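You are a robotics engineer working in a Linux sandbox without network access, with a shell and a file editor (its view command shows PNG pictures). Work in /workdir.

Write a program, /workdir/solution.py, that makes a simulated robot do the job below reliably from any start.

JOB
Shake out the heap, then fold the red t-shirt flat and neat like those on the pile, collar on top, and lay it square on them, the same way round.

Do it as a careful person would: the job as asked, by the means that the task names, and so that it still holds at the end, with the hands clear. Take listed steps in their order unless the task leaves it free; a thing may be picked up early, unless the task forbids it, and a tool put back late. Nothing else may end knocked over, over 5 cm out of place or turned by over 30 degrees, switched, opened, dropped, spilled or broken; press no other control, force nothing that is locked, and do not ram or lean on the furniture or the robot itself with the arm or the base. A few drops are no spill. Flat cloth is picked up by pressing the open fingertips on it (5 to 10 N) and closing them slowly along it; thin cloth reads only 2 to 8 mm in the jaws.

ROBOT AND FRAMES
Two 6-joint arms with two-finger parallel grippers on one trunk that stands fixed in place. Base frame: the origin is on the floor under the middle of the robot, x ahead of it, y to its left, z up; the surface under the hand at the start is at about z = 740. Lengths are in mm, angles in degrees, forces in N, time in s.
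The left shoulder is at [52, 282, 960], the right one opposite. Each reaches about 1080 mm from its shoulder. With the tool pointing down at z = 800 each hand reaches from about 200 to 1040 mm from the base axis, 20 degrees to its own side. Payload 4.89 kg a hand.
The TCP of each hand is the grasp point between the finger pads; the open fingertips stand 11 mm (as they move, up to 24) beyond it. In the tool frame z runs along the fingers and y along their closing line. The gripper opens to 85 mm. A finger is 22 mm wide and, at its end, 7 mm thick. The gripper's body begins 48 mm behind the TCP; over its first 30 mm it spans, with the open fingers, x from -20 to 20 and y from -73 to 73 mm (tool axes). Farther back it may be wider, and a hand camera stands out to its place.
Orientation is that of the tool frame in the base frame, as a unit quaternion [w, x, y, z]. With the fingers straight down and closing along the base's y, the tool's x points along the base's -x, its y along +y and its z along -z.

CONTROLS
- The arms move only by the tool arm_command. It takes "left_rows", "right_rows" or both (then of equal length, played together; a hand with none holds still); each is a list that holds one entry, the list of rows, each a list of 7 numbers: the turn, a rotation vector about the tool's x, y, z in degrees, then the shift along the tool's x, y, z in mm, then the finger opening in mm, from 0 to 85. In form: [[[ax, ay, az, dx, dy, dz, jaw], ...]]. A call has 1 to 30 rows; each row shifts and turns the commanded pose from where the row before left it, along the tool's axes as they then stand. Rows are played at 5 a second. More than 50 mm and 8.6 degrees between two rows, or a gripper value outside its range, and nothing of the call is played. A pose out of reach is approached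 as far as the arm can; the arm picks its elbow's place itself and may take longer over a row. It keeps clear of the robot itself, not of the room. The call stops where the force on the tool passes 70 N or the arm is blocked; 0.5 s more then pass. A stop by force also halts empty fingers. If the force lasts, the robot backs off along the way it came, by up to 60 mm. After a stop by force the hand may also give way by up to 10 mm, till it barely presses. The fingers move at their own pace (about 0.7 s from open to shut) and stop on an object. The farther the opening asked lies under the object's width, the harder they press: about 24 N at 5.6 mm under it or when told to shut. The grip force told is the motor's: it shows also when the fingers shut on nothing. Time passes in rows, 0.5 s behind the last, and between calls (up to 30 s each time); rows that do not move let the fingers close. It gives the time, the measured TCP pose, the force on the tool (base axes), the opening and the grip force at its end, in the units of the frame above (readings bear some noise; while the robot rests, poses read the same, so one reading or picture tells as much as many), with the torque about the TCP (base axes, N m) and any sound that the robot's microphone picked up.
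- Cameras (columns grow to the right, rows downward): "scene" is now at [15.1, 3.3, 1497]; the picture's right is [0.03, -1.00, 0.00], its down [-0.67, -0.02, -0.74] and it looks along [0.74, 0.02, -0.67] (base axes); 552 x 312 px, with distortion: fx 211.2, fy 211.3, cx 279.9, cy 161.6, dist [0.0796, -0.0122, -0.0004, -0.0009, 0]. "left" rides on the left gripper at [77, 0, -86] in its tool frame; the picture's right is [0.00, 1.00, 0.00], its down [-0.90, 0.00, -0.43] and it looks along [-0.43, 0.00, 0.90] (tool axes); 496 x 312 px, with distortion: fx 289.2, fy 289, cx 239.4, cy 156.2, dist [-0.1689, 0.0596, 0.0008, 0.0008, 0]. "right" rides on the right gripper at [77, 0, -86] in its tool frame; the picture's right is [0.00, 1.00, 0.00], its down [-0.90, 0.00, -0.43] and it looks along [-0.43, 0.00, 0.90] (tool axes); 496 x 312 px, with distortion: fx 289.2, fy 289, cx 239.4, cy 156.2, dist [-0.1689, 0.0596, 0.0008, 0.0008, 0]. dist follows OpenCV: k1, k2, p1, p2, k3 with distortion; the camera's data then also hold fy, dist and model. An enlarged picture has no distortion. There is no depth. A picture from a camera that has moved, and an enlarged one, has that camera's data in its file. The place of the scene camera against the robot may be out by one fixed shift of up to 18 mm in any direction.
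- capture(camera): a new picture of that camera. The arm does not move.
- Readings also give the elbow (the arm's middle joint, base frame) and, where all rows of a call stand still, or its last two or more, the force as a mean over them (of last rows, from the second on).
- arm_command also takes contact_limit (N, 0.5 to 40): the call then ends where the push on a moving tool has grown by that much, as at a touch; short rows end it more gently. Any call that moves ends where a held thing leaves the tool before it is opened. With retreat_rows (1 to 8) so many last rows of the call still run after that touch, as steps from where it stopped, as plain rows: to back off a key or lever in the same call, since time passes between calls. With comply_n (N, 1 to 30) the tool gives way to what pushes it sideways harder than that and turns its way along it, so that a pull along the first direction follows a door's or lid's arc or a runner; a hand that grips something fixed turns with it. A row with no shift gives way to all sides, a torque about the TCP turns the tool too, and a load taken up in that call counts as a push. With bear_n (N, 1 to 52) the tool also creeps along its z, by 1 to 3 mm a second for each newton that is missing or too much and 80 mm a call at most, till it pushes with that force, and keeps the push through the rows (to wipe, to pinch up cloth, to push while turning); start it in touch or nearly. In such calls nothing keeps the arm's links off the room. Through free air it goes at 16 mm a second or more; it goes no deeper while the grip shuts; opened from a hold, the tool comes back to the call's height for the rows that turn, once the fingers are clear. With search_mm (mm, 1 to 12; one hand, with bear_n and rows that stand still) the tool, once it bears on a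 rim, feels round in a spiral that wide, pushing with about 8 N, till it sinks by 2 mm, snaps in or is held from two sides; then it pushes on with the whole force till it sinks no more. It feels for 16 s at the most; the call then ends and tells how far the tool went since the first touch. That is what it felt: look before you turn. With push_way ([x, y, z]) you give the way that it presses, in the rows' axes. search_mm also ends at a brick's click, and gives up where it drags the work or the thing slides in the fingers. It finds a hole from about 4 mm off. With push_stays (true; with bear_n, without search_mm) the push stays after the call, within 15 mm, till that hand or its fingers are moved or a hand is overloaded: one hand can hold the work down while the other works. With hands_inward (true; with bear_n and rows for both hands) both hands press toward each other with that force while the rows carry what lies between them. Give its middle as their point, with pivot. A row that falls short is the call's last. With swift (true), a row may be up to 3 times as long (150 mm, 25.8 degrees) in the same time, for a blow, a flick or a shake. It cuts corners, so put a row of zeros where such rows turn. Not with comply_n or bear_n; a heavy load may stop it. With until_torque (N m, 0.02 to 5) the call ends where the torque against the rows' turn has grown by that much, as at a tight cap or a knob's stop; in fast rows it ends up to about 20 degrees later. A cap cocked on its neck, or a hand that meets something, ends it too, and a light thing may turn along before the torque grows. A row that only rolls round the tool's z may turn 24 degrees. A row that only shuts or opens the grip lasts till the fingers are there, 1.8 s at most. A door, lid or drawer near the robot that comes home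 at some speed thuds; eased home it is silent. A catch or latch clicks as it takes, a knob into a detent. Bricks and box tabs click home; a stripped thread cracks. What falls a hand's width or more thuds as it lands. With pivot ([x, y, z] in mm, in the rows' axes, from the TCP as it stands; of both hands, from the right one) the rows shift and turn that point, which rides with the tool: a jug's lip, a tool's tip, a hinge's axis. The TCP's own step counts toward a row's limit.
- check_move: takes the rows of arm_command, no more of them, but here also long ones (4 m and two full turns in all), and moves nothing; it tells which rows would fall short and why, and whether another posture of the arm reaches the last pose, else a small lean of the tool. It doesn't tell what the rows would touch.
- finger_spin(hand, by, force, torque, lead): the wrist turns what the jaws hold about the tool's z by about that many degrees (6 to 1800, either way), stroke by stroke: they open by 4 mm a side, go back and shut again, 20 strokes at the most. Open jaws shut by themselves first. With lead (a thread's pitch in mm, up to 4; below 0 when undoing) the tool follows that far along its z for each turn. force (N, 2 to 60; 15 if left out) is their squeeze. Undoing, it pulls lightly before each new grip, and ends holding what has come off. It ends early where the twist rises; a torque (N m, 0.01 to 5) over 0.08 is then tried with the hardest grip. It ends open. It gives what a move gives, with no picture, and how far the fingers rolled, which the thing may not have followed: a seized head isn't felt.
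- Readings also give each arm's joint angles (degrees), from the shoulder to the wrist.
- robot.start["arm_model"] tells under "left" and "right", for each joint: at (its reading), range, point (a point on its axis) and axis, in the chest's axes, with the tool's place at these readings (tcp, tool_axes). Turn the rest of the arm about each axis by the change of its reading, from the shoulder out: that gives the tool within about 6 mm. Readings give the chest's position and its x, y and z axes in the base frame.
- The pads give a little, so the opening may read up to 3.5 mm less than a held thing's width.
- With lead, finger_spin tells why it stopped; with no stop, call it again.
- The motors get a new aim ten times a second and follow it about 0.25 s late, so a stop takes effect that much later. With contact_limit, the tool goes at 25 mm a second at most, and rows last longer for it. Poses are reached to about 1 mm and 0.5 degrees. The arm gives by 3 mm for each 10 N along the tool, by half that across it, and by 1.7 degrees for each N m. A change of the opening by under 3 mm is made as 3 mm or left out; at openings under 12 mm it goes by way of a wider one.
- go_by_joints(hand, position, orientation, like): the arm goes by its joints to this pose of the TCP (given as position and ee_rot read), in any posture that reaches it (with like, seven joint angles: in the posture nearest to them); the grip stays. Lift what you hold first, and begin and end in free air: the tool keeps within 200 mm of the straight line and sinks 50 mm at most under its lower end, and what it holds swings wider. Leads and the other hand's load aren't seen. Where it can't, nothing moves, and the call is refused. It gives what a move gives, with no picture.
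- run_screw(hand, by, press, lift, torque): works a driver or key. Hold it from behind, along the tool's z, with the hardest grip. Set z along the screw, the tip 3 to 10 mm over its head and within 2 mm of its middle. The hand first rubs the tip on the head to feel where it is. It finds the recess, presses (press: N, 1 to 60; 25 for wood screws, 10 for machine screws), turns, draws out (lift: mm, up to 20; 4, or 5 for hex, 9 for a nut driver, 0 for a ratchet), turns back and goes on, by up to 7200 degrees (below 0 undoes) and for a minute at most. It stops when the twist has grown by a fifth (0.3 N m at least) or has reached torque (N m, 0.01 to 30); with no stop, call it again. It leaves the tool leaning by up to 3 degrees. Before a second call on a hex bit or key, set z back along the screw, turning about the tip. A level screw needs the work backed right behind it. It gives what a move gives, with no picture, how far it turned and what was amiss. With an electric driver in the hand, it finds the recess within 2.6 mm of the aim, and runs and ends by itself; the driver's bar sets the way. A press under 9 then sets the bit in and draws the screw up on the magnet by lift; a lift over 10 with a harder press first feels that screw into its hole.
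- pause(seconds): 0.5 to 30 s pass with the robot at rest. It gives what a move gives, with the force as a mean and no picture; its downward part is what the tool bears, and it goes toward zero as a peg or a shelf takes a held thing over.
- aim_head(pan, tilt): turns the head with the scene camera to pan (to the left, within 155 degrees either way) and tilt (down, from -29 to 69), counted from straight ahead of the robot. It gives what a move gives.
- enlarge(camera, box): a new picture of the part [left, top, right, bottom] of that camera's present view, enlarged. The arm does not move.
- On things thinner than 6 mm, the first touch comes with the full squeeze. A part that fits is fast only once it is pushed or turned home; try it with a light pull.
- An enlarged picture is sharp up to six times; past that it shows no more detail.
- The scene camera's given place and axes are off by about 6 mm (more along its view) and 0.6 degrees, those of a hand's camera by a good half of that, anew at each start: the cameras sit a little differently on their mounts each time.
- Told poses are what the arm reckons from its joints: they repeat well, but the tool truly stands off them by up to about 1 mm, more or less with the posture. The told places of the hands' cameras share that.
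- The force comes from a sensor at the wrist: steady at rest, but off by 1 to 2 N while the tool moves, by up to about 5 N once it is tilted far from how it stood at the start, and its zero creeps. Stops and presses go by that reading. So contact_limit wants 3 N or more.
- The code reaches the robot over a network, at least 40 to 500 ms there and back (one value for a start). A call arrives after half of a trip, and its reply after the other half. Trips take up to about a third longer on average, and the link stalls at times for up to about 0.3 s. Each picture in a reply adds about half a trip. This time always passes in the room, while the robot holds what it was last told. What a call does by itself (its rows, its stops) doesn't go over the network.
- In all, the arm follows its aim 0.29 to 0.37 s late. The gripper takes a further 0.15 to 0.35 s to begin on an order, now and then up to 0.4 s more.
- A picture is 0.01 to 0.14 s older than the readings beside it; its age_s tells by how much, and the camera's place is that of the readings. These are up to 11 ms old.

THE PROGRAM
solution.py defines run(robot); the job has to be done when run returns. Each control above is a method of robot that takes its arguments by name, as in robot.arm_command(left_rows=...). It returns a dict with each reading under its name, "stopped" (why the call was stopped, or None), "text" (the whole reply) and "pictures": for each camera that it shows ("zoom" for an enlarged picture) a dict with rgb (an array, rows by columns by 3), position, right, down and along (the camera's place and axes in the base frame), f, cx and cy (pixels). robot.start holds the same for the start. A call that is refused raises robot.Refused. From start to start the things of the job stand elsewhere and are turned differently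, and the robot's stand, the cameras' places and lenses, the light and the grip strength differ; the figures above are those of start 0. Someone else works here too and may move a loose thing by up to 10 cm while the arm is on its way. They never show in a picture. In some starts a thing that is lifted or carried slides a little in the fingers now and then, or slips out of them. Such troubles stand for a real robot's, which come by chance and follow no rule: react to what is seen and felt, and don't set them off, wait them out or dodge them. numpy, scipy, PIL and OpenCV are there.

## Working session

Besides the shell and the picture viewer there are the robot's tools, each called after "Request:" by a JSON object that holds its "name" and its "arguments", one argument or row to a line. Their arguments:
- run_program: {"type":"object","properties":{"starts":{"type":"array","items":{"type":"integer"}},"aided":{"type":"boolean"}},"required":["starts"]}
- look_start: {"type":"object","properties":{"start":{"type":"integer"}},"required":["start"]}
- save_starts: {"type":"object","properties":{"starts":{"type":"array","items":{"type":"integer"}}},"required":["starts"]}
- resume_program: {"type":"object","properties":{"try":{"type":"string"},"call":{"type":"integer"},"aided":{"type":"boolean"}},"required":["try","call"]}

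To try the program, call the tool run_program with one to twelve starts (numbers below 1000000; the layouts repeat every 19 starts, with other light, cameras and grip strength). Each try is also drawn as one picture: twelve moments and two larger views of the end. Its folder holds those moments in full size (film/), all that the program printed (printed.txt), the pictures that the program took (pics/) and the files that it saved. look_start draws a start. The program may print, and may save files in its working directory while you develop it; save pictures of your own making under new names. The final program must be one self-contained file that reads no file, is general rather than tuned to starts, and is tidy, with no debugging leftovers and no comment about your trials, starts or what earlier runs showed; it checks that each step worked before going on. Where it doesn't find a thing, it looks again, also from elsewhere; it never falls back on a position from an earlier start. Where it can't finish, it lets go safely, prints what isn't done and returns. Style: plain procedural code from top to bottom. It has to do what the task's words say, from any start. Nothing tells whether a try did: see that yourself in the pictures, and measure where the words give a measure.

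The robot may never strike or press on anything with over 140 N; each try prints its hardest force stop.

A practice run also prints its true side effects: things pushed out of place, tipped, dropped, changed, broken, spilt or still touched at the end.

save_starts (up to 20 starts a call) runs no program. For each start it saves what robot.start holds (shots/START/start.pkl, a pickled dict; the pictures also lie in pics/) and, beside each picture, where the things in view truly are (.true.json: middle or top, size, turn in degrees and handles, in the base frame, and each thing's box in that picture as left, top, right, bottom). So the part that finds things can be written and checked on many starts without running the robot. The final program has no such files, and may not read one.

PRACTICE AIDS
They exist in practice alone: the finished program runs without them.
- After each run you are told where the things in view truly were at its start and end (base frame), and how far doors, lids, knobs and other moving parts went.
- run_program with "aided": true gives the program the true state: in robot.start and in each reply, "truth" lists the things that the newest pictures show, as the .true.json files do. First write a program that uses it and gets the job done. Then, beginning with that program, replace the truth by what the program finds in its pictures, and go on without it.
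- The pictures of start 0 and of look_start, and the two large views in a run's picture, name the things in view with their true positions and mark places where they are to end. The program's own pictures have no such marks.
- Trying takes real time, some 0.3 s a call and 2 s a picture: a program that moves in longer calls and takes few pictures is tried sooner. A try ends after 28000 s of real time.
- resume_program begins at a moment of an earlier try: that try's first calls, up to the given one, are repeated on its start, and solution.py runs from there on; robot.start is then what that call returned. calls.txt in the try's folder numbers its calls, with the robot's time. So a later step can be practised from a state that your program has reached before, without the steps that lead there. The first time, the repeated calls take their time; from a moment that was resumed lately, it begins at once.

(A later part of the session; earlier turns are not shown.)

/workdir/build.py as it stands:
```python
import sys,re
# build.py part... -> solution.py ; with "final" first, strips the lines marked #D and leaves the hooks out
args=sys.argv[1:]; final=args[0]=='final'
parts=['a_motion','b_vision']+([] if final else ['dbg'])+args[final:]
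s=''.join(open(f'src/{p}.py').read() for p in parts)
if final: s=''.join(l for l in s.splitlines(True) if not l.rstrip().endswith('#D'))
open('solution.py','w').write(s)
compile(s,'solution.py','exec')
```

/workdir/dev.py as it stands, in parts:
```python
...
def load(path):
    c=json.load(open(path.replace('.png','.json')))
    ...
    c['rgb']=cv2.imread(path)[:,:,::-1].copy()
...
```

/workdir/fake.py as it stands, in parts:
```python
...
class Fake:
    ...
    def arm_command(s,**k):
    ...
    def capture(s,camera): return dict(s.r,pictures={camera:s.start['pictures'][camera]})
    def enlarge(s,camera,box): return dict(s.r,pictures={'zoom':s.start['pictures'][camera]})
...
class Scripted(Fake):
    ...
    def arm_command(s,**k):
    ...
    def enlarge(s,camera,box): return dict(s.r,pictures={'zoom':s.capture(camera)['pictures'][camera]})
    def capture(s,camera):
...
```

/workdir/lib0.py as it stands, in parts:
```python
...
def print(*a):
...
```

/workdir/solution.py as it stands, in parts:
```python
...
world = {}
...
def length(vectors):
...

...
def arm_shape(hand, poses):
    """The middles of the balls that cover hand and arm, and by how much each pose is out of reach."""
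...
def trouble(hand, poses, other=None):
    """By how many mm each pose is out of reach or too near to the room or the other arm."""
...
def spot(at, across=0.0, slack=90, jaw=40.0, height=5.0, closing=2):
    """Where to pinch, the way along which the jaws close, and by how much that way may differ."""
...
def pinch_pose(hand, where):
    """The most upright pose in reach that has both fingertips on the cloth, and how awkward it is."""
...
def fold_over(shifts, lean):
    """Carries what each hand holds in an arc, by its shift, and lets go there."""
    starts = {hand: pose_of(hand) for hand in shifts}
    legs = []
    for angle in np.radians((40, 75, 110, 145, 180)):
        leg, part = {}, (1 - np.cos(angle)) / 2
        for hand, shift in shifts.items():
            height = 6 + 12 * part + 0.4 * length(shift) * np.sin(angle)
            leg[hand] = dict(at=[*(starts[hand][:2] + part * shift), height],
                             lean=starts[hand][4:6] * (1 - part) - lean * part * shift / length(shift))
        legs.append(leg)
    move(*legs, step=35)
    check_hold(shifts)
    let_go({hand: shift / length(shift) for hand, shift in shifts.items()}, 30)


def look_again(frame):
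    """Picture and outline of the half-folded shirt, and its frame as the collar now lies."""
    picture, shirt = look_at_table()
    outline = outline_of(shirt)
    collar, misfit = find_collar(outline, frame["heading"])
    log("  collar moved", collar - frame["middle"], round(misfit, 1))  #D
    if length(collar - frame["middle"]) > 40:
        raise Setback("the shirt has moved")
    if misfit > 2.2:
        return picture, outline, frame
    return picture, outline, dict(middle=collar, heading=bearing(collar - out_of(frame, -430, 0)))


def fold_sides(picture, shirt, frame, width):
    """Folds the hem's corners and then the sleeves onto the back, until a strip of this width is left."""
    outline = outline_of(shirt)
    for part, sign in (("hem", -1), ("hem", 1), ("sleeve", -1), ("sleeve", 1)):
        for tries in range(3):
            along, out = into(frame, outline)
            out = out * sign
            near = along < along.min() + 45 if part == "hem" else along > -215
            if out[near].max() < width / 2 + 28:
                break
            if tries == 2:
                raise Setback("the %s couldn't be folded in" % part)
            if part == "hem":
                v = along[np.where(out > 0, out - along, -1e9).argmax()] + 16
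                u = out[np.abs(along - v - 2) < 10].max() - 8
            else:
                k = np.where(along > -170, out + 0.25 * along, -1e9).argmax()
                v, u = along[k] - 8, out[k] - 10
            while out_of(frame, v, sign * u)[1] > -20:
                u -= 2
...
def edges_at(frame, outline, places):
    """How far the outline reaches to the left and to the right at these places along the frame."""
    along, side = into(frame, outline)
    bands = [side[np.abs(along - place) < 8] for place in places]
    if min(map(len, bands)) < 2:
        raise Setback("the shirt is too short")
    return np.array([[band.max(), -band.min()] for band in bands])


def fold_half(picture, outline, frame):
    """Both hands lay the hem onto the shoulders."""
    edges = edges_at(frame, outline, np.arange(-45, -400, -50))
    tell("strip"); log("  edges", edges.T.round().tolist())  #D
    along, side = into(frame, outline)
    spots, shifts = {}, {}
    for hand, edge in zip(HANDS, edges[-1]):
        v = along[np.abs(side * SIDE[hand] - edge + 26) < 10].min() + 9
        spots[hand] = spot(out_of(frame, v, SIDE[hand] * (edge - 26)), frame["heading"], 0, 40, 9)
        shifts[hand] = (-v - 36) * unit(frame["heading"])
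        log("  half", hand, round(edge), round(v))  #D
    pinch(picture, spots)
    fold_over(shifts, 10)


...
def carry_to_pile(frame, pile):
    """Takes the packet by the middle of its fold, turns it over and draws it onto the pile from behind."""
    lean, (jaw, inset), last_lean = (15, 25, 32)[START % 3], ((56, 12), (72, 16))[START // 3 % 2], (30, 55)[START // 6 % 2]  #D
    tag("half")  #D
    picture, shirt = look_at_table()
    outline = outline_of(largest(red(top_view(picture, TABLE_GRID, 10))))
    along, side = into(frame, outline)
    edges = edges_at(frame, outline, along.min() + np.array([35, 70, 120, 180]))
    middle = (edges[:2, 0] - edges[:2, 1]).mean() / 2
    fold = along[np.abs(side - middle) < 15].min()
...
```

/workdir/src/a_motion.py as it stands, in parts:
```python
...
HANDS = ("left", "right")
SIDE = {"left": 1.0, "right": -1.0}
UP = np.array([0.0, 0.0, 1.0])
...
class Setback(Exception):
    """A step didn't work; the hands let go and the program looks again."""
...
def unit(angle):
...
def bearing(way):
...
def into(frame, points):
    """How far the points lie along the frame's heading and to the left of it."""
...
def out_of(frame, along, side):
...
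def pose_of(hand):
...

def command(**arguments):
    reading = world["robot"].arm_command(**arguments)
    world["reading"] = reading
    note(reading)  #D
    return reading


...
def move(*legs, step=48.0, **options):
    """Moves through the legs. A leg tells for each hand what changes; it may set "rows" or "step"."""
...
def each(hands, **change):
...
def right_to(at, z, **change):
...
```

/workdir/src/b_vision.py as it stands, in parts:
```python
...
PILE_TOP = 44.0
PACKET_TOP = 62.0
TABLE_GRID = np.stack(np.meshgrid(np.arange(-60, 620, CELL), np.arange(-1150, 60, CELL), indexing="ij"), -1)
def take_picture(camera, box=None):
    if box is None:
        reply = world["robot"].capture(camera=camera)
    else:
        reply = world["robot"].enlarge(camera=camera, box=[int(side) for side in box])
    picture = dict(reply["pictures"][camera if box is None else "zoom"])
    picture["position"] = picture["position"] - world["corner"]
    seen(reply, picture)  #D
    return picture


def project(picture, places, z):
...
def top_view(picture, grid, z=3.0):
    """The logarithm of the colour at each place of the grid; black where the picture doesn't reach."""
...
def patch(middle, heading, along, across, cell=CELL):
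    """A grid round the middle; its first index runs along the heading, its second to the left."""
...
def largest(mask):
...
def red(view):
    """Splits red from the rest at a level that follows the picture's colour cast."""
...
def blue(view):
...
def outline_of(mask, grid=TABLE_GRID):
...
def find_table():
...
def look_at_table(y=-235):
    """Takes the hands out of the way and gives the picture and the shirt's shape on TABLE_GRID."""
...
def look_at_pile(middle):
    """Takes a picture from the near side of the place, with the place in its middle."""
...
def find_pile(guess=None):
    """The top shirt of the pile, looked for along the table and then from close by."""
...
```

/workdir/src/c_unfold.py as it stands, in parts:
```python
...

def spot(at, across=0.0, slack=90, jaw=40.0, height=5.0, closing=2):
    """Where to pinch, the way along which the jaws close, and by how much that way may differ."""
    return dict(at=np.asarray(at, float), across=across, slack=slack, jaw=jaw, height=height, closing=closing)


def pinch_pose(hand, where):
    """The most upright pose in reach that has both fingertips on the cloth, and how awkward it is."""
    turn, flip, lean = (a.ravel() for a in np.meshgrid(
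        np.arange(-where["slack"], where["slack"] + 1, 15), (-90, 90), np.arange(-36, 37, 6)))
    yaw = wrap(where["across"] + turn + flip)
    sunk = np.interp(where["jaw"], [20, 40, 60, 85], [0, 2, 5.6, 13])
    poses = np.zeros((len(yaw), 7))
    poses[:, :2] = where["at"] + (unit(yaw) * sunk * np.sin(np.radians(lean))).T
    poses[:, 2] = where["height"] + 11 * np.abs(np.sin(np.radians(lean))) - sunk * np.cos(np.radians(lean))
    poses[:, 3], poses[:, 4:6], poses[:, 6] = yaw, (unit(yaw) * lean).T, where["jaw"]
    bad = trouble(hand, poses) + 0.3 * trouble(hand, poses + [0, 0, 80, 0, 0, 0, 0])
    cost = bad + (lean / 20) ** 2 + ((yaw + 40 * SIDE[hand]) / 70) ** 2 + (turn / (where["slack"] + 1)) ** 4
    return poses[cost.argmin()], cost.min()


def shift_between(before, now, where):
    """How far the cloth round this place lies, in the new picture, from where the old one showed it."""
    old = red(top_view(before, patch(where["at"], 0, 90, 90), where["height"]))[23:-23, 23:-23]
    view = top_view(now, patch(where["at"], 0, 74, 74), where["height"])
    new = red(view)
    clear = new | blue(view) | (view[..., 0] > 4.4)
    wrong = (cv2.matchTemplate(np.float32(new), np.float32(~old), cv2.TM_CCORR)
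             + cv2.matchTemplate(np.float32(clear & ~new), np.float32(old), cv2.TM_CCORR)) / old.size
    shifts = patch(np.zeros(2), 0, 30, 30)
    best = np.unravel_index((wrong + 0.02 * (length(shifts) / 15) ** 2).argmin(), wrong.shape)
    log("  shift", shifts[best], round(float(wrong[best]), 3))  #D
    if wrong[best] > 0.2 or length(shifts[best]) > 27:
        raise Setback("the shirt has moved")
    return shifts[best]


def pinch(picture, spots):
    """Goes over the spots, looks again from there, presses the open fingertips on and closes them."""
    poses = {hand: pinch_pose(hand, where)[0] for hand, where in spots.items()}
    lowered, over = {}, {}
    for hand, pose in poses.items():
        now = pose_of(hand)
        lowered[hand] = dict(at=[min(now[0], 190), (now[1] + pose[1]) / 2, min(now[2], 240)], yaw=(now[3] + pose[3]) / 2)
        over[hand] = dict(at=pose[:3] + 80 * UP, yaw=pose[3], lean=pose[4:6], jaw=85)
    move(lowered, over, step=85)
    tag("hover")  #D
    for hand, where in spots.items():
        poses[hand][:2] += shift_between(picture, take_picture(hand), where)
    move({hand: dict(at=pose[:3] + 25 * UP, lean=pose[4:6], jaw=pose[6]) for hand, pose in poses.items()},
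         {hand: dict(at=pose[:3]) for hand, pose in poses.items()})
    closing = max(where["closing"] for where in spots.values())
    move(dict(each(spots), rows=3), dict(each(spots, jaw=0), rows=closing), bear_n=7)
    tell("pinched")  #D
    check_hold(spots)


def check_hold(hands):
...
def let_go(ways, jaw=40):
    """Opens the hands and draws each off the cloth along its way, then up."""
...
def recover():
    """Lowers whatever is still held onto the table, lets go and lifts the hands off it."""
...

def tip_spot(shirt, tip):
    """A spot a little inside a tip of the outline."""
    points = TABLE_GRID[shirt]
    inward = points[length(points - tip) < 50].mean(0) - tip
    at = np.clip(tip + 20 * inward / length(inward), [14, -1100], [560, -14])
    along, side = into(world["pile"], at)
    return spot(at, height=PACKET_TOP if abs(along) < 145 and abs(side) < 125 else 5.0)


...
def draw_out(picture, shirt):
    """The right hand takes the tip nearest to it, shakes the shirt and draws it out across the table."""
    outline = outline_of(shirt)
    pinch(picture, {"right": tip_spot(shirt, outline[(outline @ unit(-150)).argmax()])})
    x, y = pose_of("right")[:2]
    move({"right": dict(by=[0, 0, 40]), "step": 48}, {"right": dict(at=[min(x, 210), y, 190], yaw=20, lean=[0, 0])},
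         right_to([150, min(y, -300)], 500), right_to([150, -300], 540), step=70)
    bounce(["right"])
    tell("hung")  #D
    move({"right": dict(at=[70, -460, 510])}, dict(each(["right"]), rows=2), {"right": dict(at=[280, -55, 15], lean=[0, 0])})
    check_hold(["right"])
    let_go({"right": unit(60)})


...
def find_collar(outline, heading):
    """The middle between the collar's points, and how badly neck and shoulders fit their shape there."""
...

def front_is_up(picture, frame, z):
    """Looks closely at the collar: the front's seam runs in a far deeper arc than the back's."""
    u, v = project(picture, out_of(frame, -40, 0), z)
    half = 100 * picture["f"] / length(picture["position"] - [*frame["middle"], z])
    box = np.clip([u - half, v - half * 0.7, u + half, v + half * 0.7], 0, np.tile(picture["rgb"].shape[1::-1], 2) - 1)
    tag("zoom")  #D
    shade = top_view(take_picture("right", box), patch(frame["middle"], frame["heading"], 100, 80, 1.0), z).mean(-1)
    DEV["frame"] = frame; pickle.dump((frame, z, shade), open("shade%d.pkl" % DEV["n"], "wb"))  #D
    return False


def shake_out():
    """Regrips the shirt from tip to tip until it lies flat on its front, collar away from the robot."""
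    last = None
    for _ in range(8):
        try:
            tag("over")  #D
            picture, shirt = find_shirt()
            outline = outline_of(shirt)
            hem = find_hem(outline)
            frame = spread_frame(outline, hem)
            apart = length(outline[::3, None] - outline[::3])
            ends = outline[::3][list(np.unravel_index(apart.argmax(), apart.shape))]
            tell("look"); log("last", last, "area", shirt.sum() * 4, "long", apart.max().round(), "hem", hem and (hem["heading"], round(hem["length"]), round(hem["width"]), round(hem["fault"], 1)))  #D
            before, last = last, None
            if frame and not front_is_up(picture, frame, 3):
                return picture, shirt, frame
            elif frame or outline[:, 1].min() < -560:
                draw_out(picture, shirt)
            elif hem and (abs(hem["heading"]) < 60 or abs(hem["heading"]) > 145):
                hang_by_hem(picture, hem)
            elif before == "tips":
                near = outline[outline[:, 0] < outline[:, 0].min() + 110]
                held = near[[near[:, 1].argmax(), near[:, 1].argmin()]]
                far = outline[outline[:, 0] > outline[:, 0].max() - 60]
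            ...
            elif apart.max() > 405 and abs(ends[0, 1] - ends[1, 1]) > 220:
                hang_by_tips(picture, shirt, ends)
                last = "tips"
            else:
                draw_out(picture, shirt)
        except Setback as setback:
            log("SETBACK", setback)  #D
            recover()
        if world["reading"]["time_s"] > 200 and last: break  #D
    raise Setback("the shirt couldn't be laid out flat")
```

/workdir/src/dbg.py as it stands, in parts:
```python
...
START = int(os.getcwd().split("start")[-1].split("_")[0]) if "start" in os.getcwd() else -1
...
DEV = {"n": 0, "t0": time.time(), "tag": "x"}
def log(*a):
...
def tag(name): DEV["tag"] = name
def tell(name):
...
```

View /workdir/v/a.png

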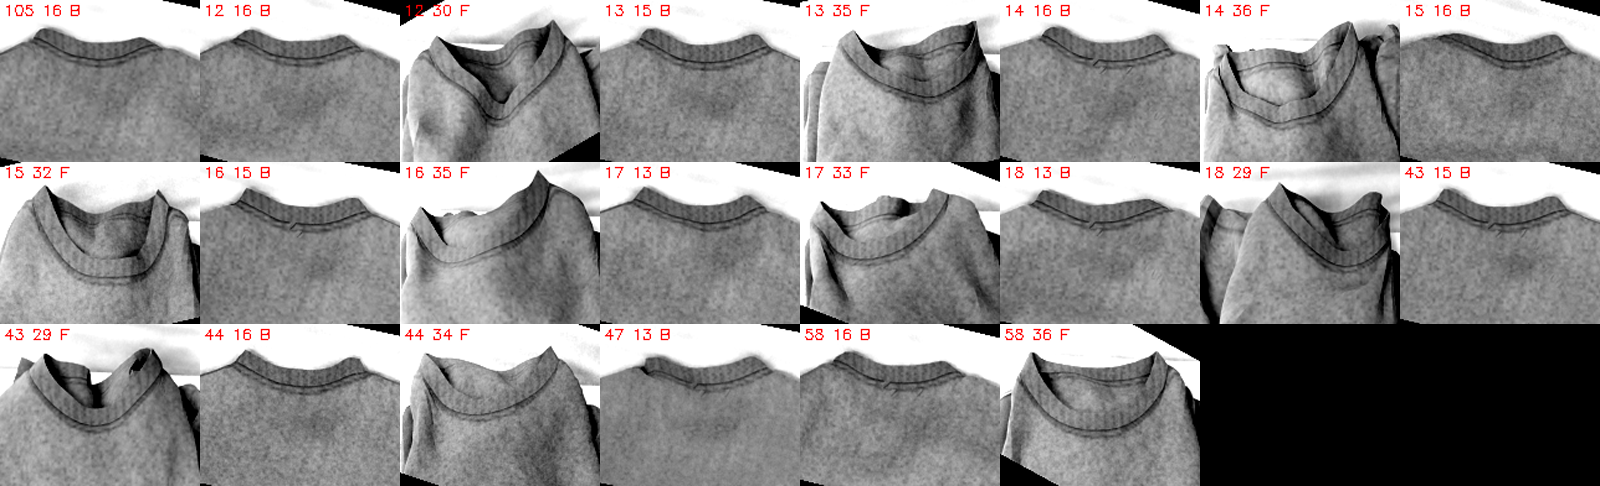

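```bash
cd /workdir; cat > /tmp/arc.py <<'E'
import glob,pickle,cv2,numpy as np,time
def arc(shade):
    dark = cv2.GaussianBlur(shade, (0, 0), 3.0) - cv2.GaussianBlur(shade, (0, 0), 0.9)
    offsets=np.arange(-30,31,2)
    depth,middle,bend,slope=(a.reshape(-1,1) for a in np.meshgrid(np.arange(42,88),np.arange(-20,21,4),np.arange(0.008,0.025,0.003),[-0.15,0,0.15]))
    rows=np.rint(100-depth+bend*offsets**2+slope*offsets).astype(int)
    v=dark[rows,80+middle+offsets].clip(-0.04,0.04)
    s=v.mean(1); k=s.argmax()
    return s[k],depth[k,0],middle[k,0],bend[k,0],slope[k,0],dark[20:55].std()
for f in sorted(glob.glob('runs/017*/shade*.pkl'),key=lambda f:pickle.load(open(f,'rb'))[1]):
    fr,z,sh=pickle.load(open(f,'rb')); t=time.time()
    print(f[5:],z,np.round(arc(sh),3),round(time.time()-t,3))
E
python /tmp/arc.py; cat dry.py; cat fake.py | head -120
```

```text
017_start15/shade16.pkl 3 [7.0e-03 7.8e+01 2.0e+01 8.0e-03 0.0e+00 1.3e-02] 0.011
017_start18/shade13.pkl 3 [8.0e-03 5.0e+01 2.0e+01 1.1e-02 1.5e-01 1.3e-02] 0.007
017_start16/shade15.pkl 3 [ 7.0e-03  8.0e+01  2.0e+01  1.4e-02 -1.5e-01  1.2e-02] 0.007
017_start43/shade15.pkl 3 [ 8.0e-03  5.4e+01 -1.6e+01  1.4e-02  0.0e+00  1.2e-02] 0.007
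017_start47/shade13.pkl 3 [8.0e-03 6.0e+01 0.0e+00 1.4e-02 1.5e-01 9.0e-03] 0.006
017_start12/shade16.pkl 3 [ 8.0e-03  6.4e+01  0.0e+00  2.3e-02 -1.5e-01  1.2e-02] 0.006
017_start13/shade15.pkl 3 [ 8.0e-03  8.1e+01  2.0e+01  1.1e-02 -1.5e-01  1.3e-02] 0.007
017_start44/shade16.pkl 3 [9.0e-03 8.0e+01 2.0e+01 8.0e-03 0.0e+00 1.4e-02] 0.007
017_start58/shade16.pkl 3 [ 8.0e-03  7.6e+01  1.6e+01  8.0e-03 -1.5e-01  1.3e-02] 0.006
017_start17/shade13.pkl 3 [9.0e-03 8.0e+01 2.0e+01 8.0e-03 0.0e+00 1.2e-02] 0.006
017_start14/shade16.pkl 3 [ 9.0e-03  7.7e+01  1.6e+01  1.1e-02 -1.5e-01  1.3e-02] 0.006
017_start105/shade16.pkl 3 [ 8.0e-03  6.5e+01  0.0e+00  2.3e-02 -1.5e-01  1.2e-02] 0.006
017_start15/shade32.pkl 62.0 [3.4e-02 6.3e+01 0.0e+00 8.0e-03 1.5e-01 2.6e-02] 0.006
017_start18/shade29.pkl 62.0 [ 1.5e-02  4.5e+01 -2.0e+01  2.3e-02  1.5e-01  3.2e-02] 0.006
017_start16/shade35.pkl 62.0 [ 1.7e-02  4.2e+01  1.2e+01  1.1e-02 -1.5e-01  2.3e-02] 0.007
017_start43/shade29.pkl 62.0 [ 3.8e-02  5.2e+01  0.0e+00  1.7e-02 -1.5e-01  3.1e-02] 0.007
017_start12/shade30.pkl 62.0 [2.1e-02 4.8e+01 1.6e+01 1.7e-02 1.5e-01 7.1e-02] 0.007
017_start13/shade35.pkl 62.0 [ 3.3e-02  4.8e+01 -2.0e+01  1.1e-02  0.0e+00  4.1e-02] 0.006
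017_start44/shade34.pkl 62.0 [3.5e-02 4.3e+01 2.0e+01 8.0e-03 0.0e+00 3.7e-02] 0.007
017_start58/shade36.pkl 62.0 [3.7e-02 5.6e+01 4.0e+00 8.0e-03 0.0e+00 7.6e-02] 0.007
017_start17/shade33.pkl 62.0 [ 3.6e-02  4.7e+01  2.0e+01  8.0e-03 -1.5e-01  4.3e-02] 0.007
017_start14/shade36.pkl 62.0 [ 3.2e-02  6.8e+01  8.0e+00  8.0e-03 -1.5e-01  4.1e-02] 0.007
import sys,time,os; sys.path.insert(0,'/workdir'); os.makedirs('/tmp/f',exist_ok=True); os.chdir('/tmp/f'); os.system('rm -f /tmp/f/*')
from fake import *; import solution as S
for st in map(int,sys.argv[1].split(',')):
    S.START=st; r=Scripted(st,[(290,-660,0),(200,-620,-31),(360,-740,25),(180,-700,29),(360,-700,-28)][(st+int(os.environ.get('P',0)))%5]); t=time.time(); os.system('rm -f log.txt'); S.run(r)
    L=open('log.txt').read().splitlines()
    print('start',st,'cpu %.1f'%(time.time()-t),'sim %.0f'%r.r['time_s'],'stage',r.stage)
    for l in L:
        if len(sys.argv)>2 or any(k in l for k in ('tight','SETB','GAVE')): print('   ',l[:190])
"""A kinematic stand-in for the robot: plays rows, takes no pictures of its own."""
import numpy as np, pickle
from scipy.spatial.transform import Rotation as Rot
O={0:(0,0),1:(50,-250),2:(-50,50),3:(0,-150),4:(0,-150),5:(-50,-250),10:(-50,-250),6:(0,-300),7:(-50,-50),12:(-50,-50),13:(-50,-50),8:(0,-100),14:(0,-100),17:(0,-100),9:(-100,50),11:(50,-250),15:(0,0),16:(0,100),18:(0,0)}
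class Fake:
    def __init__(s,start):
        s.start=pickle.load(open(f'/workdir/shots/{start}/start.pkl','rb')); s.r={k:v for k,v in s.start.items()}; s.r['text']=''; s.r['stopped']=None; s.corner=np.array([300+O[start][0],150+O[start][1],740.])
    def arm_command(s,**k):
        for h in ('left','right'):
            if h+'_rows' not in k: continue
            rows=k[h+'_rows'][0]; assert 1<=len(rows)<=30
            w,x,y,z=s.r[h+'_ee_rot']; R=Rot.from_quat([x,y,z,w]); p=np.array(s.r[h+'_position'],float); m=3 if k.get('swift') else 1
            for r in rows:
                assert np.linalg.norm(r[:3])<=8.6*m and np.linalg.norm(r[3:6])<=50*m and 0<=r[6]<=85,r
                p=p+R.apply(r[3:6]); R=R*Rot.from_rotvec(r[:3],degrees=True)
            x,y,z,w=R.as_quat(); s.r=dict(s.r); s.r[h+'_ee_rot']=[w,x,y,z]; s.r[h+'_position']=list(p); s.r[h+'_finger_gap']=max(rows[-1][6],3.0)
        s.r['time_s']+=len(rows)*0.2+0.7
        return s.r
    def capture(s,camera): return dict(s.r,pictures={camera:s.start['pictures'][camera]})
    def enlarge(s,camera,box): return dict(s.r,pictures={'zoom':s.start['pictures'][camera]})
import cv2
def poly_flat(c,h,pts):
    a=np.array([np.cos(np.radians(h)),np.sin(np.radians(h))]); l=np.array([-a[1],a[0]])
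    return np.array([np.array(c)-v*a+u*l for u,v in pts])
def sym(half): return half+[(-u,v) for u,v in half[::-1]]
N=[(0,8),(18,7),(40,0),(47,0),(56,8),(90,21)]
H0=N+[(133,40),(225,105),(185,185),(157,175),(157,435),(0,435)]
H1=N+[(133,40),(225,105),(185,185),(157,175),(90,435),(0,435)]
H2=N+[(90,435),(0,435)]
def two(l,r): return l+[(-u,v) for u,v in r[::-1]]
PACK=sym(N[:-1]+[(86,20),(86,218),(0,218)]); LAID=sym(N[:-1]+[(68,14),(86,218),(0,218)])
class Scripted(Fake):
    def __init__(s,start,pile=(290,-660,0)):
        super().__init__(start); s.corner=s.corner+[4,-10,0]; s.stage=0; s.pile=pile; C=(470,-182)
        s.shapes=[np.array([(425,-185),(470,-230),(590,-200),(590,-30),(470,-60),(440,-130),(460,-150)]),
          np.array([(290,-40),(150,-150),(70,-450),(230,-330)]),
          np.array([(70,-30),(60,-470),(270,-380),(368,-385),(362,-170),(200,-70)]),
          poly_flat((-40,-250),180,sym([(0,90),(230,90),(160,190),(157,420),(0,420)]))-[160,0]*0 if 0 else poly_flat((-40,-250),180,sym([(0,90),(230,90),(160,190),(157,420),(0,420)]))]
        s.shapes+=[poly_flat(C,11,two(l,r)) for l,r in ((H0,H0),(H0,H1),(H1,H1),(H1,H2),(H2,H2))]+[poly_flat(C,11,PACK)]+[np.array([(0,0),(1,1),(0,1)])]*9
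    def arm_command(s,**k):
        was=[s.r[h+'_finger_gap'] for h in('left','right')]; r=super().arm_command(**k)
        if any(w<5 and r[h+'_finger_gap']>10 for w,h in zip(was,('left','right'))): s.stage+=1
        return r
    def aim_head(s,**k): return s.r
    def enlarge(s,camera,box): return dict(s.r,pictures={'zoom':s.capture(camera)['pictures'][camera]})
    def capture(s,camera):
        if camera=='scene': return super().capture(camera)
        w,x,y,z=s.r[camera+'_ee_rot']; R=Rot.from_quat([x,y,z,w])
        p=dict(position=s.r[camera+'_position']+R.apply([77,0,-86]),right=R.apply([0,1,0]),down=R.apply([-0.9026,0,-0.4305]),along=R.apply([-0.4305,0,0.9026]),f=270.,cx=240.,cy=156.)
        u,v=np.meshgrid(np.arange(496),np.arange(312)); d=p['along']+((u-240)/270)[...,None]*p['right']+((v-156)/270)[...,None]*p['down']
        im=np.full((312,496,3),120,np.uint8)
        def paint(poly,z,col):
            q=(p['position']+d*((740+z-p['position'][2])/np.minimum(d[...,2],-1e-3))[...,None]-s.corner)[...,:2]
            m=np.zeros((1600,1600),np.uint8); cv2.fillPoly(m,[np.round(np.array(poly)+[500,1300]).astype(np.int32)],1)
            k=np.clip(q+[500,1300],0,1599).astype(int); im[m[k[...,1],k[...,0]]>0]=col
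        paint([(0,0),(596,0),(596,-1200),(0,-1200)],0,(225,185,130)); paint(s.shapes[s.stage],3,(220,95,80))
        h=s.pile[2]; paint(poly_flat(np.array(s.pile[:2])+116*np.array([np.cos(np.radians(h)),np.sin(np.radians(h))]),h,PACK),44,(70,110,170))
        if s.stage>9: paint(poly_flat(np.array(s.pile[:2])+116*np.array([np.cos(np.radians(h)),np.sin(np.radians(h))]),h,LAID),62,(220,95,80))
        return dict(s.r,pictures={camera:dict(p,rgb=im)})
```

```bash
cd /workdir; grep -E "corner|half " runs/017_start105/log.txt runs/017_start47/log.txt runs/017_start43/log.txt; grep -A3 "half right" runs/017_start*/log.txt | grep pinched | sed -e 's/call.*real [0-9]*//' -e 's/F\[[^]]*\]//g'; cat > /tmp/t1.py <<'E'
import sys; sys.path.insert(0,'/workdir')
import os; os.chdir('/tmp')
import solution as S, numpy as np
def setc(c):
    c=np.array([*c,740.]); S.world.update(corner=c,boxes=S.ROOM+[(np.array([-200,-520,0])-c,np.array([120,520,950])-c,0)])
for c in [(254,-110),(354,-110),(304,-160),(304,140),(204,190),(304,240)]:
  setc(c)
  for dy in (0,-20):
    wl=S.spot([25,-214+dy],11,0,40,9); wr=S.spot([53,-337+dy],11,0,40,9)
    pl,cl=S.pinch_pose('left',wl); pr,cr=S.pinch_pose('right',wr)
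    print(c,dy,pl.round(),round(cl,1),pr.round(),round(cr,1),S.trouble('left',pl[None]),S.trouble('left',pl[None],pr[None]))
E
python /tmp/t1.py
```

```text
runs/017_start105/log.txt:[4.4] corner [ 254. -116.  740.]
runs/017_start105/log.txt:[193.4]   half left 82 -429
runs/017_start105/log.txt:[193.4]   half right 93 -431
runs/017_start47/log.txt:[3.2] corner [204. 182. 740.]
runs/017_start47/log.txt:[148.8]   half left 90 -423
runs/017_start47/log.txt:[148.8]   half right 90 -422
runs/017_start43/log.txt:[4.2] corner [ 256. -116.  740.]
runs/017_start43/log.txt:[186.8]   half left 87 -420
runs/017_start43/log.txt:[186.8]   half right 99 -420
runs/017_start105/log.txt-[211.1] pinched  l [  25 -214    5  -79  -18    0]  gap 0.0 r [  53 -337    7  101   -3   18]  gap 4.6
runs/017_start12/log.txt-[215.9] pinched  l [  24 -218    7  -75    0  -18]  gap 3.6 r [  65 -345    4  105    0    0]  gap 4.4
runs/017_start13/log.txt-[200.8] pinched  l [  36 -206    6  -80    0  -18]  gap 3.2 r [  49 -330    4  100    0    0]  gap 3.6
runs/017_start14/log.txt-[217.5] pinched  l [  35 -204    6  -77    0  -19]  gap 2.9 r [  74 -331    5  103    0    0]  gap 4.0
runs/017_start15/log.txt-[248.1] pinched  l [  42 -201    6  -75    0  -19]  gap 3.2 r [  66 -333    6  105    0    0]  gap 2.4
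runs/017_start16/log.txt-[196.6] pinched  l [  31 -192    7  -80    0  -18]  gap 2.9 r [  51 -317    4  101    0    0]  gap 3.6
runs/017_start17/log.txt-[155.3] pinched  l [  34 -213    6  -78    1  -18]  gap 1.5 r [  58 -340    4  102    1    0]  gap 3.7
runs/017_start18/log.txt-[155.5] pinched  l [  42 -202    6  -79    0  -18]  gap 3.8 r [  65 -338    4  101    0    0]  gap 2.9
runs/017_start43/log.txt-[203.7] pinched  l [  28 -219    6  -78  -18    0]  gap 2.1 r [  61 -351    6  102   -2   12]  gap 3.1
runs/017_start44/log.txt-[231.6] pinched  l [  30 -206    5  -78    0  -18]  gap 2.8 r [  55 -334    4  102    0    0]  gap 2.8
runs/017_start47/log.txt-[161.1] pinched  l [  32 -207    7  -79    0  -19]  gap 3.6 r [  62 -336    4  100    0    0]  gap 2.9
runs/017_start58/log.txt-[209.7] pinched  l [  32 -209    6  -76    0  -18]  gap 2.0 r [  61 -339    4  104    0    0]  gap 3.1
(254, -110) 0 [  25. -214.    7.  -79.    0.   -0.   40.] 0.3 [  53. -336.   10.  101.   -3.   18.   40.] 1.8 [0.] [38.2]
(254, -110) -20 [  25. -234.    7.  -79.    0.   -0.   40.] 0.3 [  53. -356.   10.  101.   -3.   18.   40.] 1.6 [0.] [41.1]
(354, -110) 0 [  25. -214.    7.  -79.    0.   -0.   40.] 0.3 [  53. -337.    7.  101.   -0.    0.   40.] 0.8 [0.] [43.6]
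(354, -110) -20 [  25. -234.    7.  -79.    0.   -0.   40.] 0.3 [  53. -357.    7.  101.   -0.    0.   40.] 0.8 [0.] [43.6]
(304, -160) 0 [  25. -214.    7.  -79.    0.   -0.   40.] 0.3 [  53. -337.    7.  101.   -0.    0.   40.] 0.8 [0.] [44.2]
(304, -160) -20 [  25. -234.    7.  -79.    0.   -0.   40.] 0.3 [  53. -357.    7.  101.   -0.    0.   40.] 0.8 [0.] [49.5]
(304, 140) 0 [  25. -214.    7.  -79.    0.   -0.   40.] 0.3 [  53. -337.    7.  101.   -0.    0.   40.] 0.8 [0.] [43.6]
(304, 140) -20 [  25. -234.    7.  -79.    0.   -0.   40.] 0.3 [  53. -357.    7.  101.   -0.    0.   40.] 0.8 [0.] [43.6]
(204, 190) 0 [  25. -214.    7.  -79.    0.   -0.   40.] 0.3 [  53. -337.    7.  101.   -0.    0.   40.] 0.8 [0.] [43.6]
(204, 190) -20 [  25. -234.    7.  -79.    0.   -0.   40.] 0.3 [  53. -357.    7.  101.   -0.    0.   40.] 0.8 [0.] [43.6]
(304, 240) 0 [  25. -214.    7.  -79.    0.   -0.   40.] 0.3 [  53. -337.    7.  101.   -0.    0.   40.] 0.8 [0.] [43.6]
(304, 240) -20 [  25. -234.    7.  -79.    0.   -0.   40.] 0.3 [  53. -357.    7.  101.   -0.    0.   40.] 0.8 [0.] [43.6]
```

```bash
cd /workdir; cat > /tmp/t2.py <<'E'
import sys; sys.path.insert(0,'/workdir')
import os; os.chdir('/tmp')
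import solution as S, numpy as np
def setc(c):
    c=np.array([*c,740.]); S.world.update(corner=c,boxes=S.ROOM+[(np.array([-200,-520,0])-c,np.array([120,520,950])-c,0)])
setc((204,182))
for p in ([158,-696,69,-75,35,32,0],[158,-696,69,-75,53,14,0],[137,-702,83,-75,53,14,0],[127,-705,143,-75,53,14,0],[127,-705,143,-75,35,32,0],[137,-702,83,-75,35,32,0],[127,-705,143,-75,17,16,0]):
    p=np.array(p,float); b,sh=S.arm_shape('right',p[None]); b=b[0]+S.world['corner']
    d=S.length(b[:11,None]-b[None,17:])
    print(p,sh.round(),S.trouble('right',p[None]).round(),'wrist',b[8].round(),'cuff',b[11].round(),'elbow',b[15].round(),'min',d.min().round(),np.unravel_index(d.argmin(),d.shape))
E
python /tmp/t2.py; tail -3 runs/017_start47/calls.txt | cut -c1-600; grep -h "corner\|laid" runs/017_start58/log.txt | tail -2 | cut -c1-200; grep -h corner runs/017_start58/log.txt
```

```text
[ 158. -696.   69.  -75.   35.   32.    0.] [-8.] [0.] wrist [ 217. -646.  989.] cuff [  76. -577. 1043.] elbow [  56. -383. 1383.] min 124.0 (np.int64(6), np.int64(0))
[ 158. -696.   69.  -75.   53.   14.    0.] [98.] [98.] wrist [ 152. -570.  962.] cuff [  49. -453. 1023.] elbow [ 123. -222. 1331.] min 76.0 (np.int64(9), np.int64(0))
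[ 137. -702.   83.  -75.   53.   14.    0.] [86.] [86.] wrist [ 131. -576.  976.] cuff [  45. -451. 1045.] elbow [ 185. -171. 1281.] min 77.0 (np.int64(3), np.int64(0))
[ 127. -705.  143.  -75.   53.   14.    0.] [85.] [85.] wrist [ 121. -579. 1036.] cuff [  42. -450. 1107.] elbow [ 234. -125. 1211.] min 39.0 (np.int64(6), np.int64(0))
[ 127. -705.  143.  -75.   35.   32.    0.] [-32.] [0.] wrist [ 186. -655. 1063.] cuff [  56. -572. 1123.] elbow [  65. -252. 1351.] min 95.0 (np.int64(6), np.int64(0))
[ 137. -702.   83.  -75.   35.   32.    0.] [-14.] [0.] wrist [ 196. -652. 1003.] cuff [  62. -573. 1062.] elbow [  59. -341. 1378.] min 104.0 (np.int64(6), np.int64(0))
[ 127. -705.  143.  -75.   17.   16.    0.] [-7.] [0.] wrist [ 254. -595. 1127.] cuff [  98. -541. 1146.] elbow [  -7. -207. 1322.] min 134.0 (np.int64(6), np.int64(0))
96 196.2 s arm_command
97 197.9 s arm_command
98 199.2 s arm_command
[215.5] laid call 97 real 1572 l [ 414 -117   14  -76   17   -2] F[-0.9 -0.3  0.1] gap 2.0 r [ 446 -245   13  104  -10   -2] F[-0.7 -1.2  1.6] gap 2.7
[245.8] laid call 107 real 1874 l [ 78 120 230 -76   0   0] F[-0.4 -0.2 -0.1] gap 85.3 r [ 115 -721   70  -61   48   26] F[ 1.2 -0.6  2.4] gap 6.8
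[3.6] corner [ 352. -106.  740.]
```

```bash
cd /workdir; mkdir -p old/017; cp src/*.py old/017/; python - <<'E'
import re
def sub(path, a, b):
    s=open(path).read(); assert s.count(a)==1,(path,a,s.count(a)); open(path,'w').write(s.replace(a,b))
A,B,C='src/a_motion.py','src/b_vision.py','src/c_unfold.py'
sub(A,'''def command(**arguments):
    reading = world["robot"].arm_command(**arguments)
    world["reading"] = reading
''','''def ask(control, **arguments):
    try:
        return getattr(world["robot"], control)(**arguments)
    except world["robot"].Refused as refusal:
        raise Setback("the robot refused a call: %s" % refusal)


def command(**arguments):
    world["reading"] = reading = ask("arm_command", **arguments)
''')
sub(B,'world["robot"].capture(camera=camera)','ask("capture", camera=camera)')
sub(B,'world["robot"].enlarge(camera=camera, box','ask("enlarge", camera=camera, box')
sub(C,'def pinch_pose(hand, where):','def pinch_pose(hand, where, other=None):')
sub(C,'bad = trouble(hand, poses) + 0.3','bad = trouble(hand, poses, other) + 0.3')
sub(C,'''    poses = {hand: pinch_pose(hand, where)[0] for hand, where in spots.items()}
''','''    poses = {}
    for hand in sorted(spots, reverse=True):
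        poses[hand] = pinch_pose(hand, spots[hand], poses.get("right"))[0]
''')
sub(C,'''    closing = max(where["closing"] for where in spots.values())
    move(dict(each(spots), rows=3), dict''','''    settling, closing = (max(where[rows] for where in spots.values()) for rows in ("settling", "closing"))
    move(dict(each(spots), rows=settling), dict''')
sub(C,'''jaw=40.0, height=5.0, closing=2):
    """Where to pinch, the way along which the jaws close, and by how much that way may differ."""
    return dict(at=np.asarray(at, float), across=across, slack=slack, jaw=jaw, height=height, closing=closing)''',
'''jaw=40.0, height=5.0, closing=2, settling=3):
    """Where to pinch, the way along which the jaws close, and by how much that way may differ."""
    return dict(at=np.asarray(at, float), across=across, slack=slack, jaw=jaw, height=height,
                closing=closing, settling=settling)''')
sub(C,'''    along, side = into(world["pile"], at)
    return spot(at, height=PACKET_TOP if abs(along) < 145 and abs(side) < 125 else 5.0)
''','''    return spot(at, height=PACKET_TOP, settling=20) if near_pile(at) else spot(at)
''')
sub(C,'''def tip_spot(shirt, tip):''','''def near_pile(points):
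    along, side = into(world["pile"], points)
    return (np.abs(along) < 145) & (np.abs(side) < 125)


def tip_spot(shirt, tip):''')
sub(C,'''    outline = outline_of(shirt)
    pinch(picture, {"right": tip_spot(shirt, outline[(outline @ unit(-150)).argmax()])})
    x, y''','''    outline, way = outline_of(shirt), unit(-150)
    if near_pile(TABLE_GRID[shirt]).mean() > 0.5:
        shirt, way = largest(red(top_view(picture, TABLE_GRID, PACKET_TOP))), unit(world["pile"]["heading"] - 15)
        outline = outline_of(shirt)
    pinch(picture, {"right": tip_spot(shirt, outline[(outline @ way).argmax()])})
    x, y''')
s=open(C).read()
i,j=s.index('def front_is_up'),s.index('def shake_out')
s=s[:i]+'''def front_seam(picture, frame, z):
    """How far aside the deep arc of the collar's front seam lies, or None where only the back shows."""
    u, v = project(picture, out_of(frame, -40, 0), z)
    half = 100 * picture["f"] / length(picture["position"] - [*frame["middle"], z])
    box = np.clip([u - half, v - half * 0.7, u + half, v + half * 0.7], 0, np.tile(picture["rgb"].shape[1::-1], 2) - 1)
    tag("zoom")  #D
    shade = top_view(take_picture("right", box), patch(frame["middle"], frame["heading"], 100, 80, 1.0), z).mean(-1)
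    pickle.dump((frame, z, shade), open("shade%d.pkl" % DEV["n"], "wb"))  #D
    dark = cv2.GaussianBlur(shade, (0, 0), 3.0) - cv2.GaussianBlur(shade, (0, 0), 0.9)
    offsets = np.arange(-30, 31, 2)
    depth, aside, bend = (a.reshape(-1, 1) for a in np.meshgrid(
        np.arange(42, 92), np.arange(-40, 41, 2), np.arange(0.006, 0.025, 0.003)))
    scores = dark[np.rint(100 - depth + bend * offsets ** 2).astype(int), 80 + aside + offsets].clip(-0.04, 0.04).mean(1)
    log("  seam", round(float(scores.max()), 3), "depth", depth[scores.argmax(), 0], "aside", aside[scores.argmax(), 0])  #D
    return aside[scores.argmax(), 0] if scores.max() > 0.018 else None


'''+s[j:]
s=s.replace('if frame and not front_is_up(picture, frame, 3):','if frame and front_seam(picture, frame, 3) is None:')
s=s.replace('''        if world["reading"]["time_s"] > 200 and last: break  #D
''','')
s=s.replace('for _ in range(8):\n        try:\n            tag("over")','for _ in range(10):\n        try:\n            tag("over")')
if not s.endswith('\n'): s+='\n'
open(C,'w').write(s)
E
cat > src/d_fold.py <<'E'


# ---------------------------------------------------------------- folding

def fold_over(shifts, lean):
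    """Carries what each hand holds in an arc, by its shift, and lets go there."""
    starts = {hand: pose_of(hand) for hand in shifts}
    legs = []
    for angle in np.radians((40, 75, 110, 145, 180)):
        leg, part = {}, (1 - np.cos(angle)) / 2
        for hand, shift in shifts.items():
            height = 6 + 12 * part + 0.4 * length(shift) * np.sin(angle)
            leg[hand] = dict(at=[*(starts[hand][:2] + part * shift), height],
                             lean=starts[hand][4:6] * (1 - part) - lean * part * shift / length(shift))
        legs.append(leg)
    move(*legs, step=35)
    check_hold(shifts)
    let_go({hand: shift / length(shift) for hand, shift in shifts.items()}, 30)


def try_fold(picture, spots, shifts, lean):
    try:
        pinch(picture, spots)
        fold_over(shifts, lean)
    except Setback as setback:
        log("SETBACK", setback)  #D
        recover()


def look_again(frame):
    """Picture and outline of the partly folded shirt, and its frame as the collar now lies."""
    picture, shirt = look_at_table()
    outline = outline_of(shirt)
    collar, misfit = find_collar(outline, frame["heading"])
    log("  collar moved", collar - frame["middle"], round(misfit, 1))  #D
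    if length(collar - frame["middle"]) > 40:
        raise Setback("the shirt has moved")
    if misfit > 2.2:
        return picture, outline, frame
    return picture, outline, dict(middle=collar, heading=bearing(collar - out_of(frame, -430, 0)))


def fold_sides(picture, outline, frame, width):
    """Folds the hem's corners and then the sleeves onto the back, until a strip of this width is left."""
    hem_up, sleeve_up, sleeve_wider = (16, 70, 110)[START % 3], (0, 25)[START // 3 % 2], (10, 22)[START // 6 % 2]  #D
    log("  variant", hem_up, sleeve_up, sleeve_wider)  #D
    for part, sign in (("hem", -1), ("hem", 1), ("sleeve", -1), ("sleeve", 1)):
        for tries in range(4):
            along, out = into(frame, outline)
            out = out * sign
            near = along < along.min() + 45 if part == "hem" else along > -215
            if out[near].max() < width / 2 + 33:
                break
            if tries == 3:
                raise Setback("the %s couldn't be folded in" % part)
            if part == "hem":
                v = along[np.where(out > 0, out - along, -1e9).argmax()] + (16 if tries else hem_up)
                u = out[np.abs(along - v - 2) < 10].max() - 8
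            else:
                k = np.where(along > -170, out + 0.25 * along, -1e9).argmax()
                v, u = along[k] - 8, out[k] - 10
            while out_of(frame, v, sign * u)[1] > -20:
                u -= 2
            where = spot(out_of(frame, v, sign * u), frame["heading"] + 90, *((0, 30) if part == "hem" else (30, 36)))
            forward, mirrored = (0, width - 4 - u) if part == "hem" else (sleeve_up, width + sleeve_wider - u)
            hand = min(HANDS, key=lambda hand: pinch_pose(hand, where)[1] + 2 * (hand == "left"))
            log("  fold", part, sign, hand, round(u), round(v))  #D
            try_fold(picture, {hand: where}, {hand: out_of(frame, v + forward, sign * mirrored) - where["at"]}, 20)
            tag("side")  #D
            picture, outline, frame = look_again(frame)
    return picture, outline, frame


def edges_at(frame, outline, places):
    """How far the outline reaches to the left and to the right at these places along the frame."""
    along, side = into(frame, outline)
    bands = [side[np.abs(along - place) < 8] for place in places]
    if min(map(len, bands)) < 2:
        raise Setback("the shirt is too short")
    return np.array([[band.max(), -band.min()] for band in bands])


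def fold_half(picture, outline, frame):
    """Both hands lay the hem onto the shoulders."""
    for _ in range(3):
        edges = edges_at(frame, outline, np.arange(-45, -400, -50))
        tell("strip"); log("  edges", edges.T.round().tolist())  #D
        along, side = into(frame, outline)
        spots, shifts = {}, {}
        for hand, edge in zip(HANDS, edges[-1]):
            v = along[np.abs(side * SIDE[hand] - edge + 26) < 10].min() + 9
            spots[hand] = spot(out_of(frame, v, SIDE[hand] * (edge - 26)), frame["heading"], 0, 40, 9)
            shifts[hand] = (-v - 36) * unit(frame["heading"])
            log("  half", hand, round(edge), round(v))  #D
        try_fold(picture, spots, shifts, 10)
        tag("half")  #D
        picture, shirt = look_at_table()
        outline = outline_of(largest(red(top_view(picture, TABLE_GRID, 10))))
        if into(frame, outline)[0].min() > -280:
            return outline
    raise Setback("the shirt couldn't be folded in half")


def check_packet(frame, outline, pile, allowed):
    """Compares the folded shirt with those on the pile, before it is carried there."""
    along = into(frame, outline)[0]
    edges = edges_at(frame, outline, np.linspace(along.min() + 30, along.max() - 45, 4))
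    faults = [np.abs(edges.sum(1) - pile["width"] - 5).max(), np.ptp(edges[:, 0] - edges[:, 1]) / 2, abs(np.ptp(along) - pile["length"])]
    tell("halved"); log("  packet", round(along.min()), round(along.max()), edges.T.round().tolist(), "faults", np.round(faults))  #D
    if max(faults) > allowed:
        raise Setback("the folded shirt isn't square or not of the pile's size")


# ---------------------------------------------------------------- onto the pile

def carry_to_pile(frame, pile):
    """Takes the packet by the middle of its fold, turns it over and draws it onto the pile from behind."""
    tag("packet")  #D
    picture, shirt = look_at_table()
    outline = outline_of(largest(red(top_view(picture, TABLE_GRID, 10))))
    along, side = into(frame, outline)
    edges = edges_at(frame, outline, along.min() + np.array([35, 70]))
    middle = (edges[:, 0] - edges[:, 1]).mean() / 2
    fold = along[np.abs(side - middle) < 15].min()
    pinch(picture, {"right": spot(out_of(frame, fold + 12, middle), frame["heading"], 0, 56, 12, 3)})
    start, back = pose_of("right"), -unit(frame["heading"])
    turn = pile["heading"] - frame["heading"] - 180 * np.sign(start[3] - frame["heading"])
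    aside, behind = np.array([150, start[1] - 40]), out_of(pile, 160, 0)
    legs = [right_to(start[:2] - 10 * back, 60, lean=8 * back),
            right_to(start[:2] + 20 * back, 140, lean=20 * back), right_to(aside, 235, lean=28 * back)]
    for part in (0.2, 0.4, 0.6, 0.8, 1.0):
        turned = turn * min(1, part / 0.8)
        legs.append(right_to(aside + (behind - aside) * [part ** 2, part], 268, yaw=start[3] + turned,
                             lean=-28 * unit(frame["heading"] + turned)))
    move(*legs, dict(each(["right"]), rows=2), step=40)
    check_hold(["right"])
    end, ahead = 15 - (along.max() - fold) / 2, unit(pile["heading"])
    move(right_to(out_of(pile, 170, 0), 215), right_to(out_of(pile, 70, 0), 200), right_to(out_of(pile, end + 80, 0), 150),
         right_to(out_of(pile, end + 25, 0), 95, lean=36 * ahead), right_to(out_of(pile, end, 0), 70, lean=44 * ahead), step=25)
    check_hold(["right"])
    tell("laid")  #D
    move({"right": dict(jaw=55)}, {"right": dict(by=[*(-22 * ahead), 14], lean=40 * ahead)},
         {"right": dict(by=[*(-10 * ahead), 60], lean=20 * ahead)})


def square_up(pile, allowed):
    """Tugs out the edges that lie inside the pile's, then checks edges and collar."""
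    places = np.linspace(pile["length"] / 2 - 48, 35 - pile["length"] / 2, 3)
    grid = patch(pile["middle"], pile["heading"], 200, 180)
    tugged = np.zeros((3, 2), bool)
    while True:
        tag("end")  #D
        picture = look_at_pile(pile["middle"])
        outline = outline_of(largest(red(top_view(picture, grid, PACKET_TOP))), grid)
        edges = edges_at(pile, outline, places) - pile["width"] / 2
        along = into(pile, outline)[0]
        ends = np.array([along.max(), -along.min()]) - pile["length"] / 2
        tell("end"); log("  on pile", edges.round().tolist(), ends.round())  #D
        row, column = np.unravel_index(np.where(tugged, 0, edges).argmin(), edges.shape)
        if edges[row, column] > -13 or tugged[row, column]:
            break
        tugged[row, column] = True
        way = (1 - 2 * column) * unit(pile["heading"] + 90)
        at = out_of(pile, places[row], 0) + (pile["width"] / 2 + edges[row, column] - 6) * way
        try:
            pinch(picture, {"right": spot(at, bearing(way), 0, 36, PACKET_TOP)})
            move({"right": dict(by=[0, 0, 10])}, {"right": dict(by=(-edges[row, column] - 11) * way)}, step=15)
            move({"right": dict(jaw=30)}, {"right": dict(by=[*(6 * way), 50])})
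        except Setback as setback:
            log("SETBACK", setback)  #D
            recover()
    along, side = into(pile, grid[blue(top_view(picture, grid, PILE_TOP))])
    if ((np.abs(along) > pile["length"] / 2 + 20) | (np.abs(side) > pile["width"] / 2 + 20)).sum() > 150:
        raise Setback("the pile has moved")
    seam = front_seam(picture, dict(middle=out_of(pile, pile["length"] / 2 + 20, 0), heading=pile["heading"]), PACKET_TOP)
    if seam is None or abs(seam) > allowed:
        raise Setback("the collar doesn't show in the middle on top")
    if max(np.abs(edges).max(), np.abs(ends).max(), edges.sum(1).max(), abs(ends.sum())) > allowed:
        raise Setback("the shirt doesn't lie square on the pile")


def run(robot):
    world.update(robot=robot, reading=robot.start, jaw={hand: 85.0 for hand in HANDS})
    for allowed in (22, 24, 25, 25, 25):
        allowed = 99  #D
        try:
            if "pile" not in world:
                tag("table")  #D
                find_table()
                tag("pile")  #D
                world["pile"] = find_pile()
            picture, outline, frame = fold_sides(*shake_out(), world["pile"]["width"])
            check_packet(frame, fold_half(picture, outline, frame), world["pile"], allowed)
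            tag("pile")  #D
            world["pile"] = find_pile(world["pile"]["middle"])
            log("pile", world["pile"])  #D
            carry_to_pile(frame, world["pile"])
            square_up(world["pile"], allowed)
            log("DONE")  #D
            return
        except Setback as setback:
            log("GAVE UP", setback)  #D
            recover()
            break  #D
E
sed -i 's/return picture, shirt, frame$/return picture, outline, frame/' src/c_unfold.py
python - <<'E'
s=open('/workdir/fake.py').read()
if 'Refused' not in s: s=s.replace('class Fake:\n','class Fake:\n    class Refused(Exception): pass\n')
open('/workdir/fake.py','w').write(s)
E
python build.py c_unfold d_fold; python dry.py 0,1,2,5,9,10,16; grep -rn "Refused" pics/../start0 2>/dev/null | head -1
```

```text
start 0 cpu 3.0 sim 187 stage 11
    [158.9]   tight right 5 [ 162. -341.  268.   53.  -27.   17.    0.]
    [186.6] GAVE UP the collar doesn't show in the middle on top
start 1 cpu 2.5 sim 182 stage 11
    [182.2] GAVE UP the collar doesn't show in the middle on top
start 2 cpu 2.7 sim 180 stage 11
    [180.0] GAVE UP the collar doesn't show in the middle on top
start 5 cpu 2.2 sim 171 stage 10
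    [151.7]   tight right 4 [ 160. -592.  268.   53.  -27.   17.    0.]
    [170.6] GAVE UP the collar doesn't show in the middle on top
start 9 cpu 2.8 sim 190 stage 12
    [190.4] GAVE UP the collar doesn't show in the middle on top
start 10 cpu 2.3 sim 178 stage 11
    [151.1]   tight right 4 [ 160. -592.  268.   53.  -27.   17.    0.]
    [178.4] GAVE UP the collar doesn't show in the middle on top
start 16 cpu 3.1 sim 196 stage 12
    [195.5] GAVE UP the collar doesn't show in the middle on top
```

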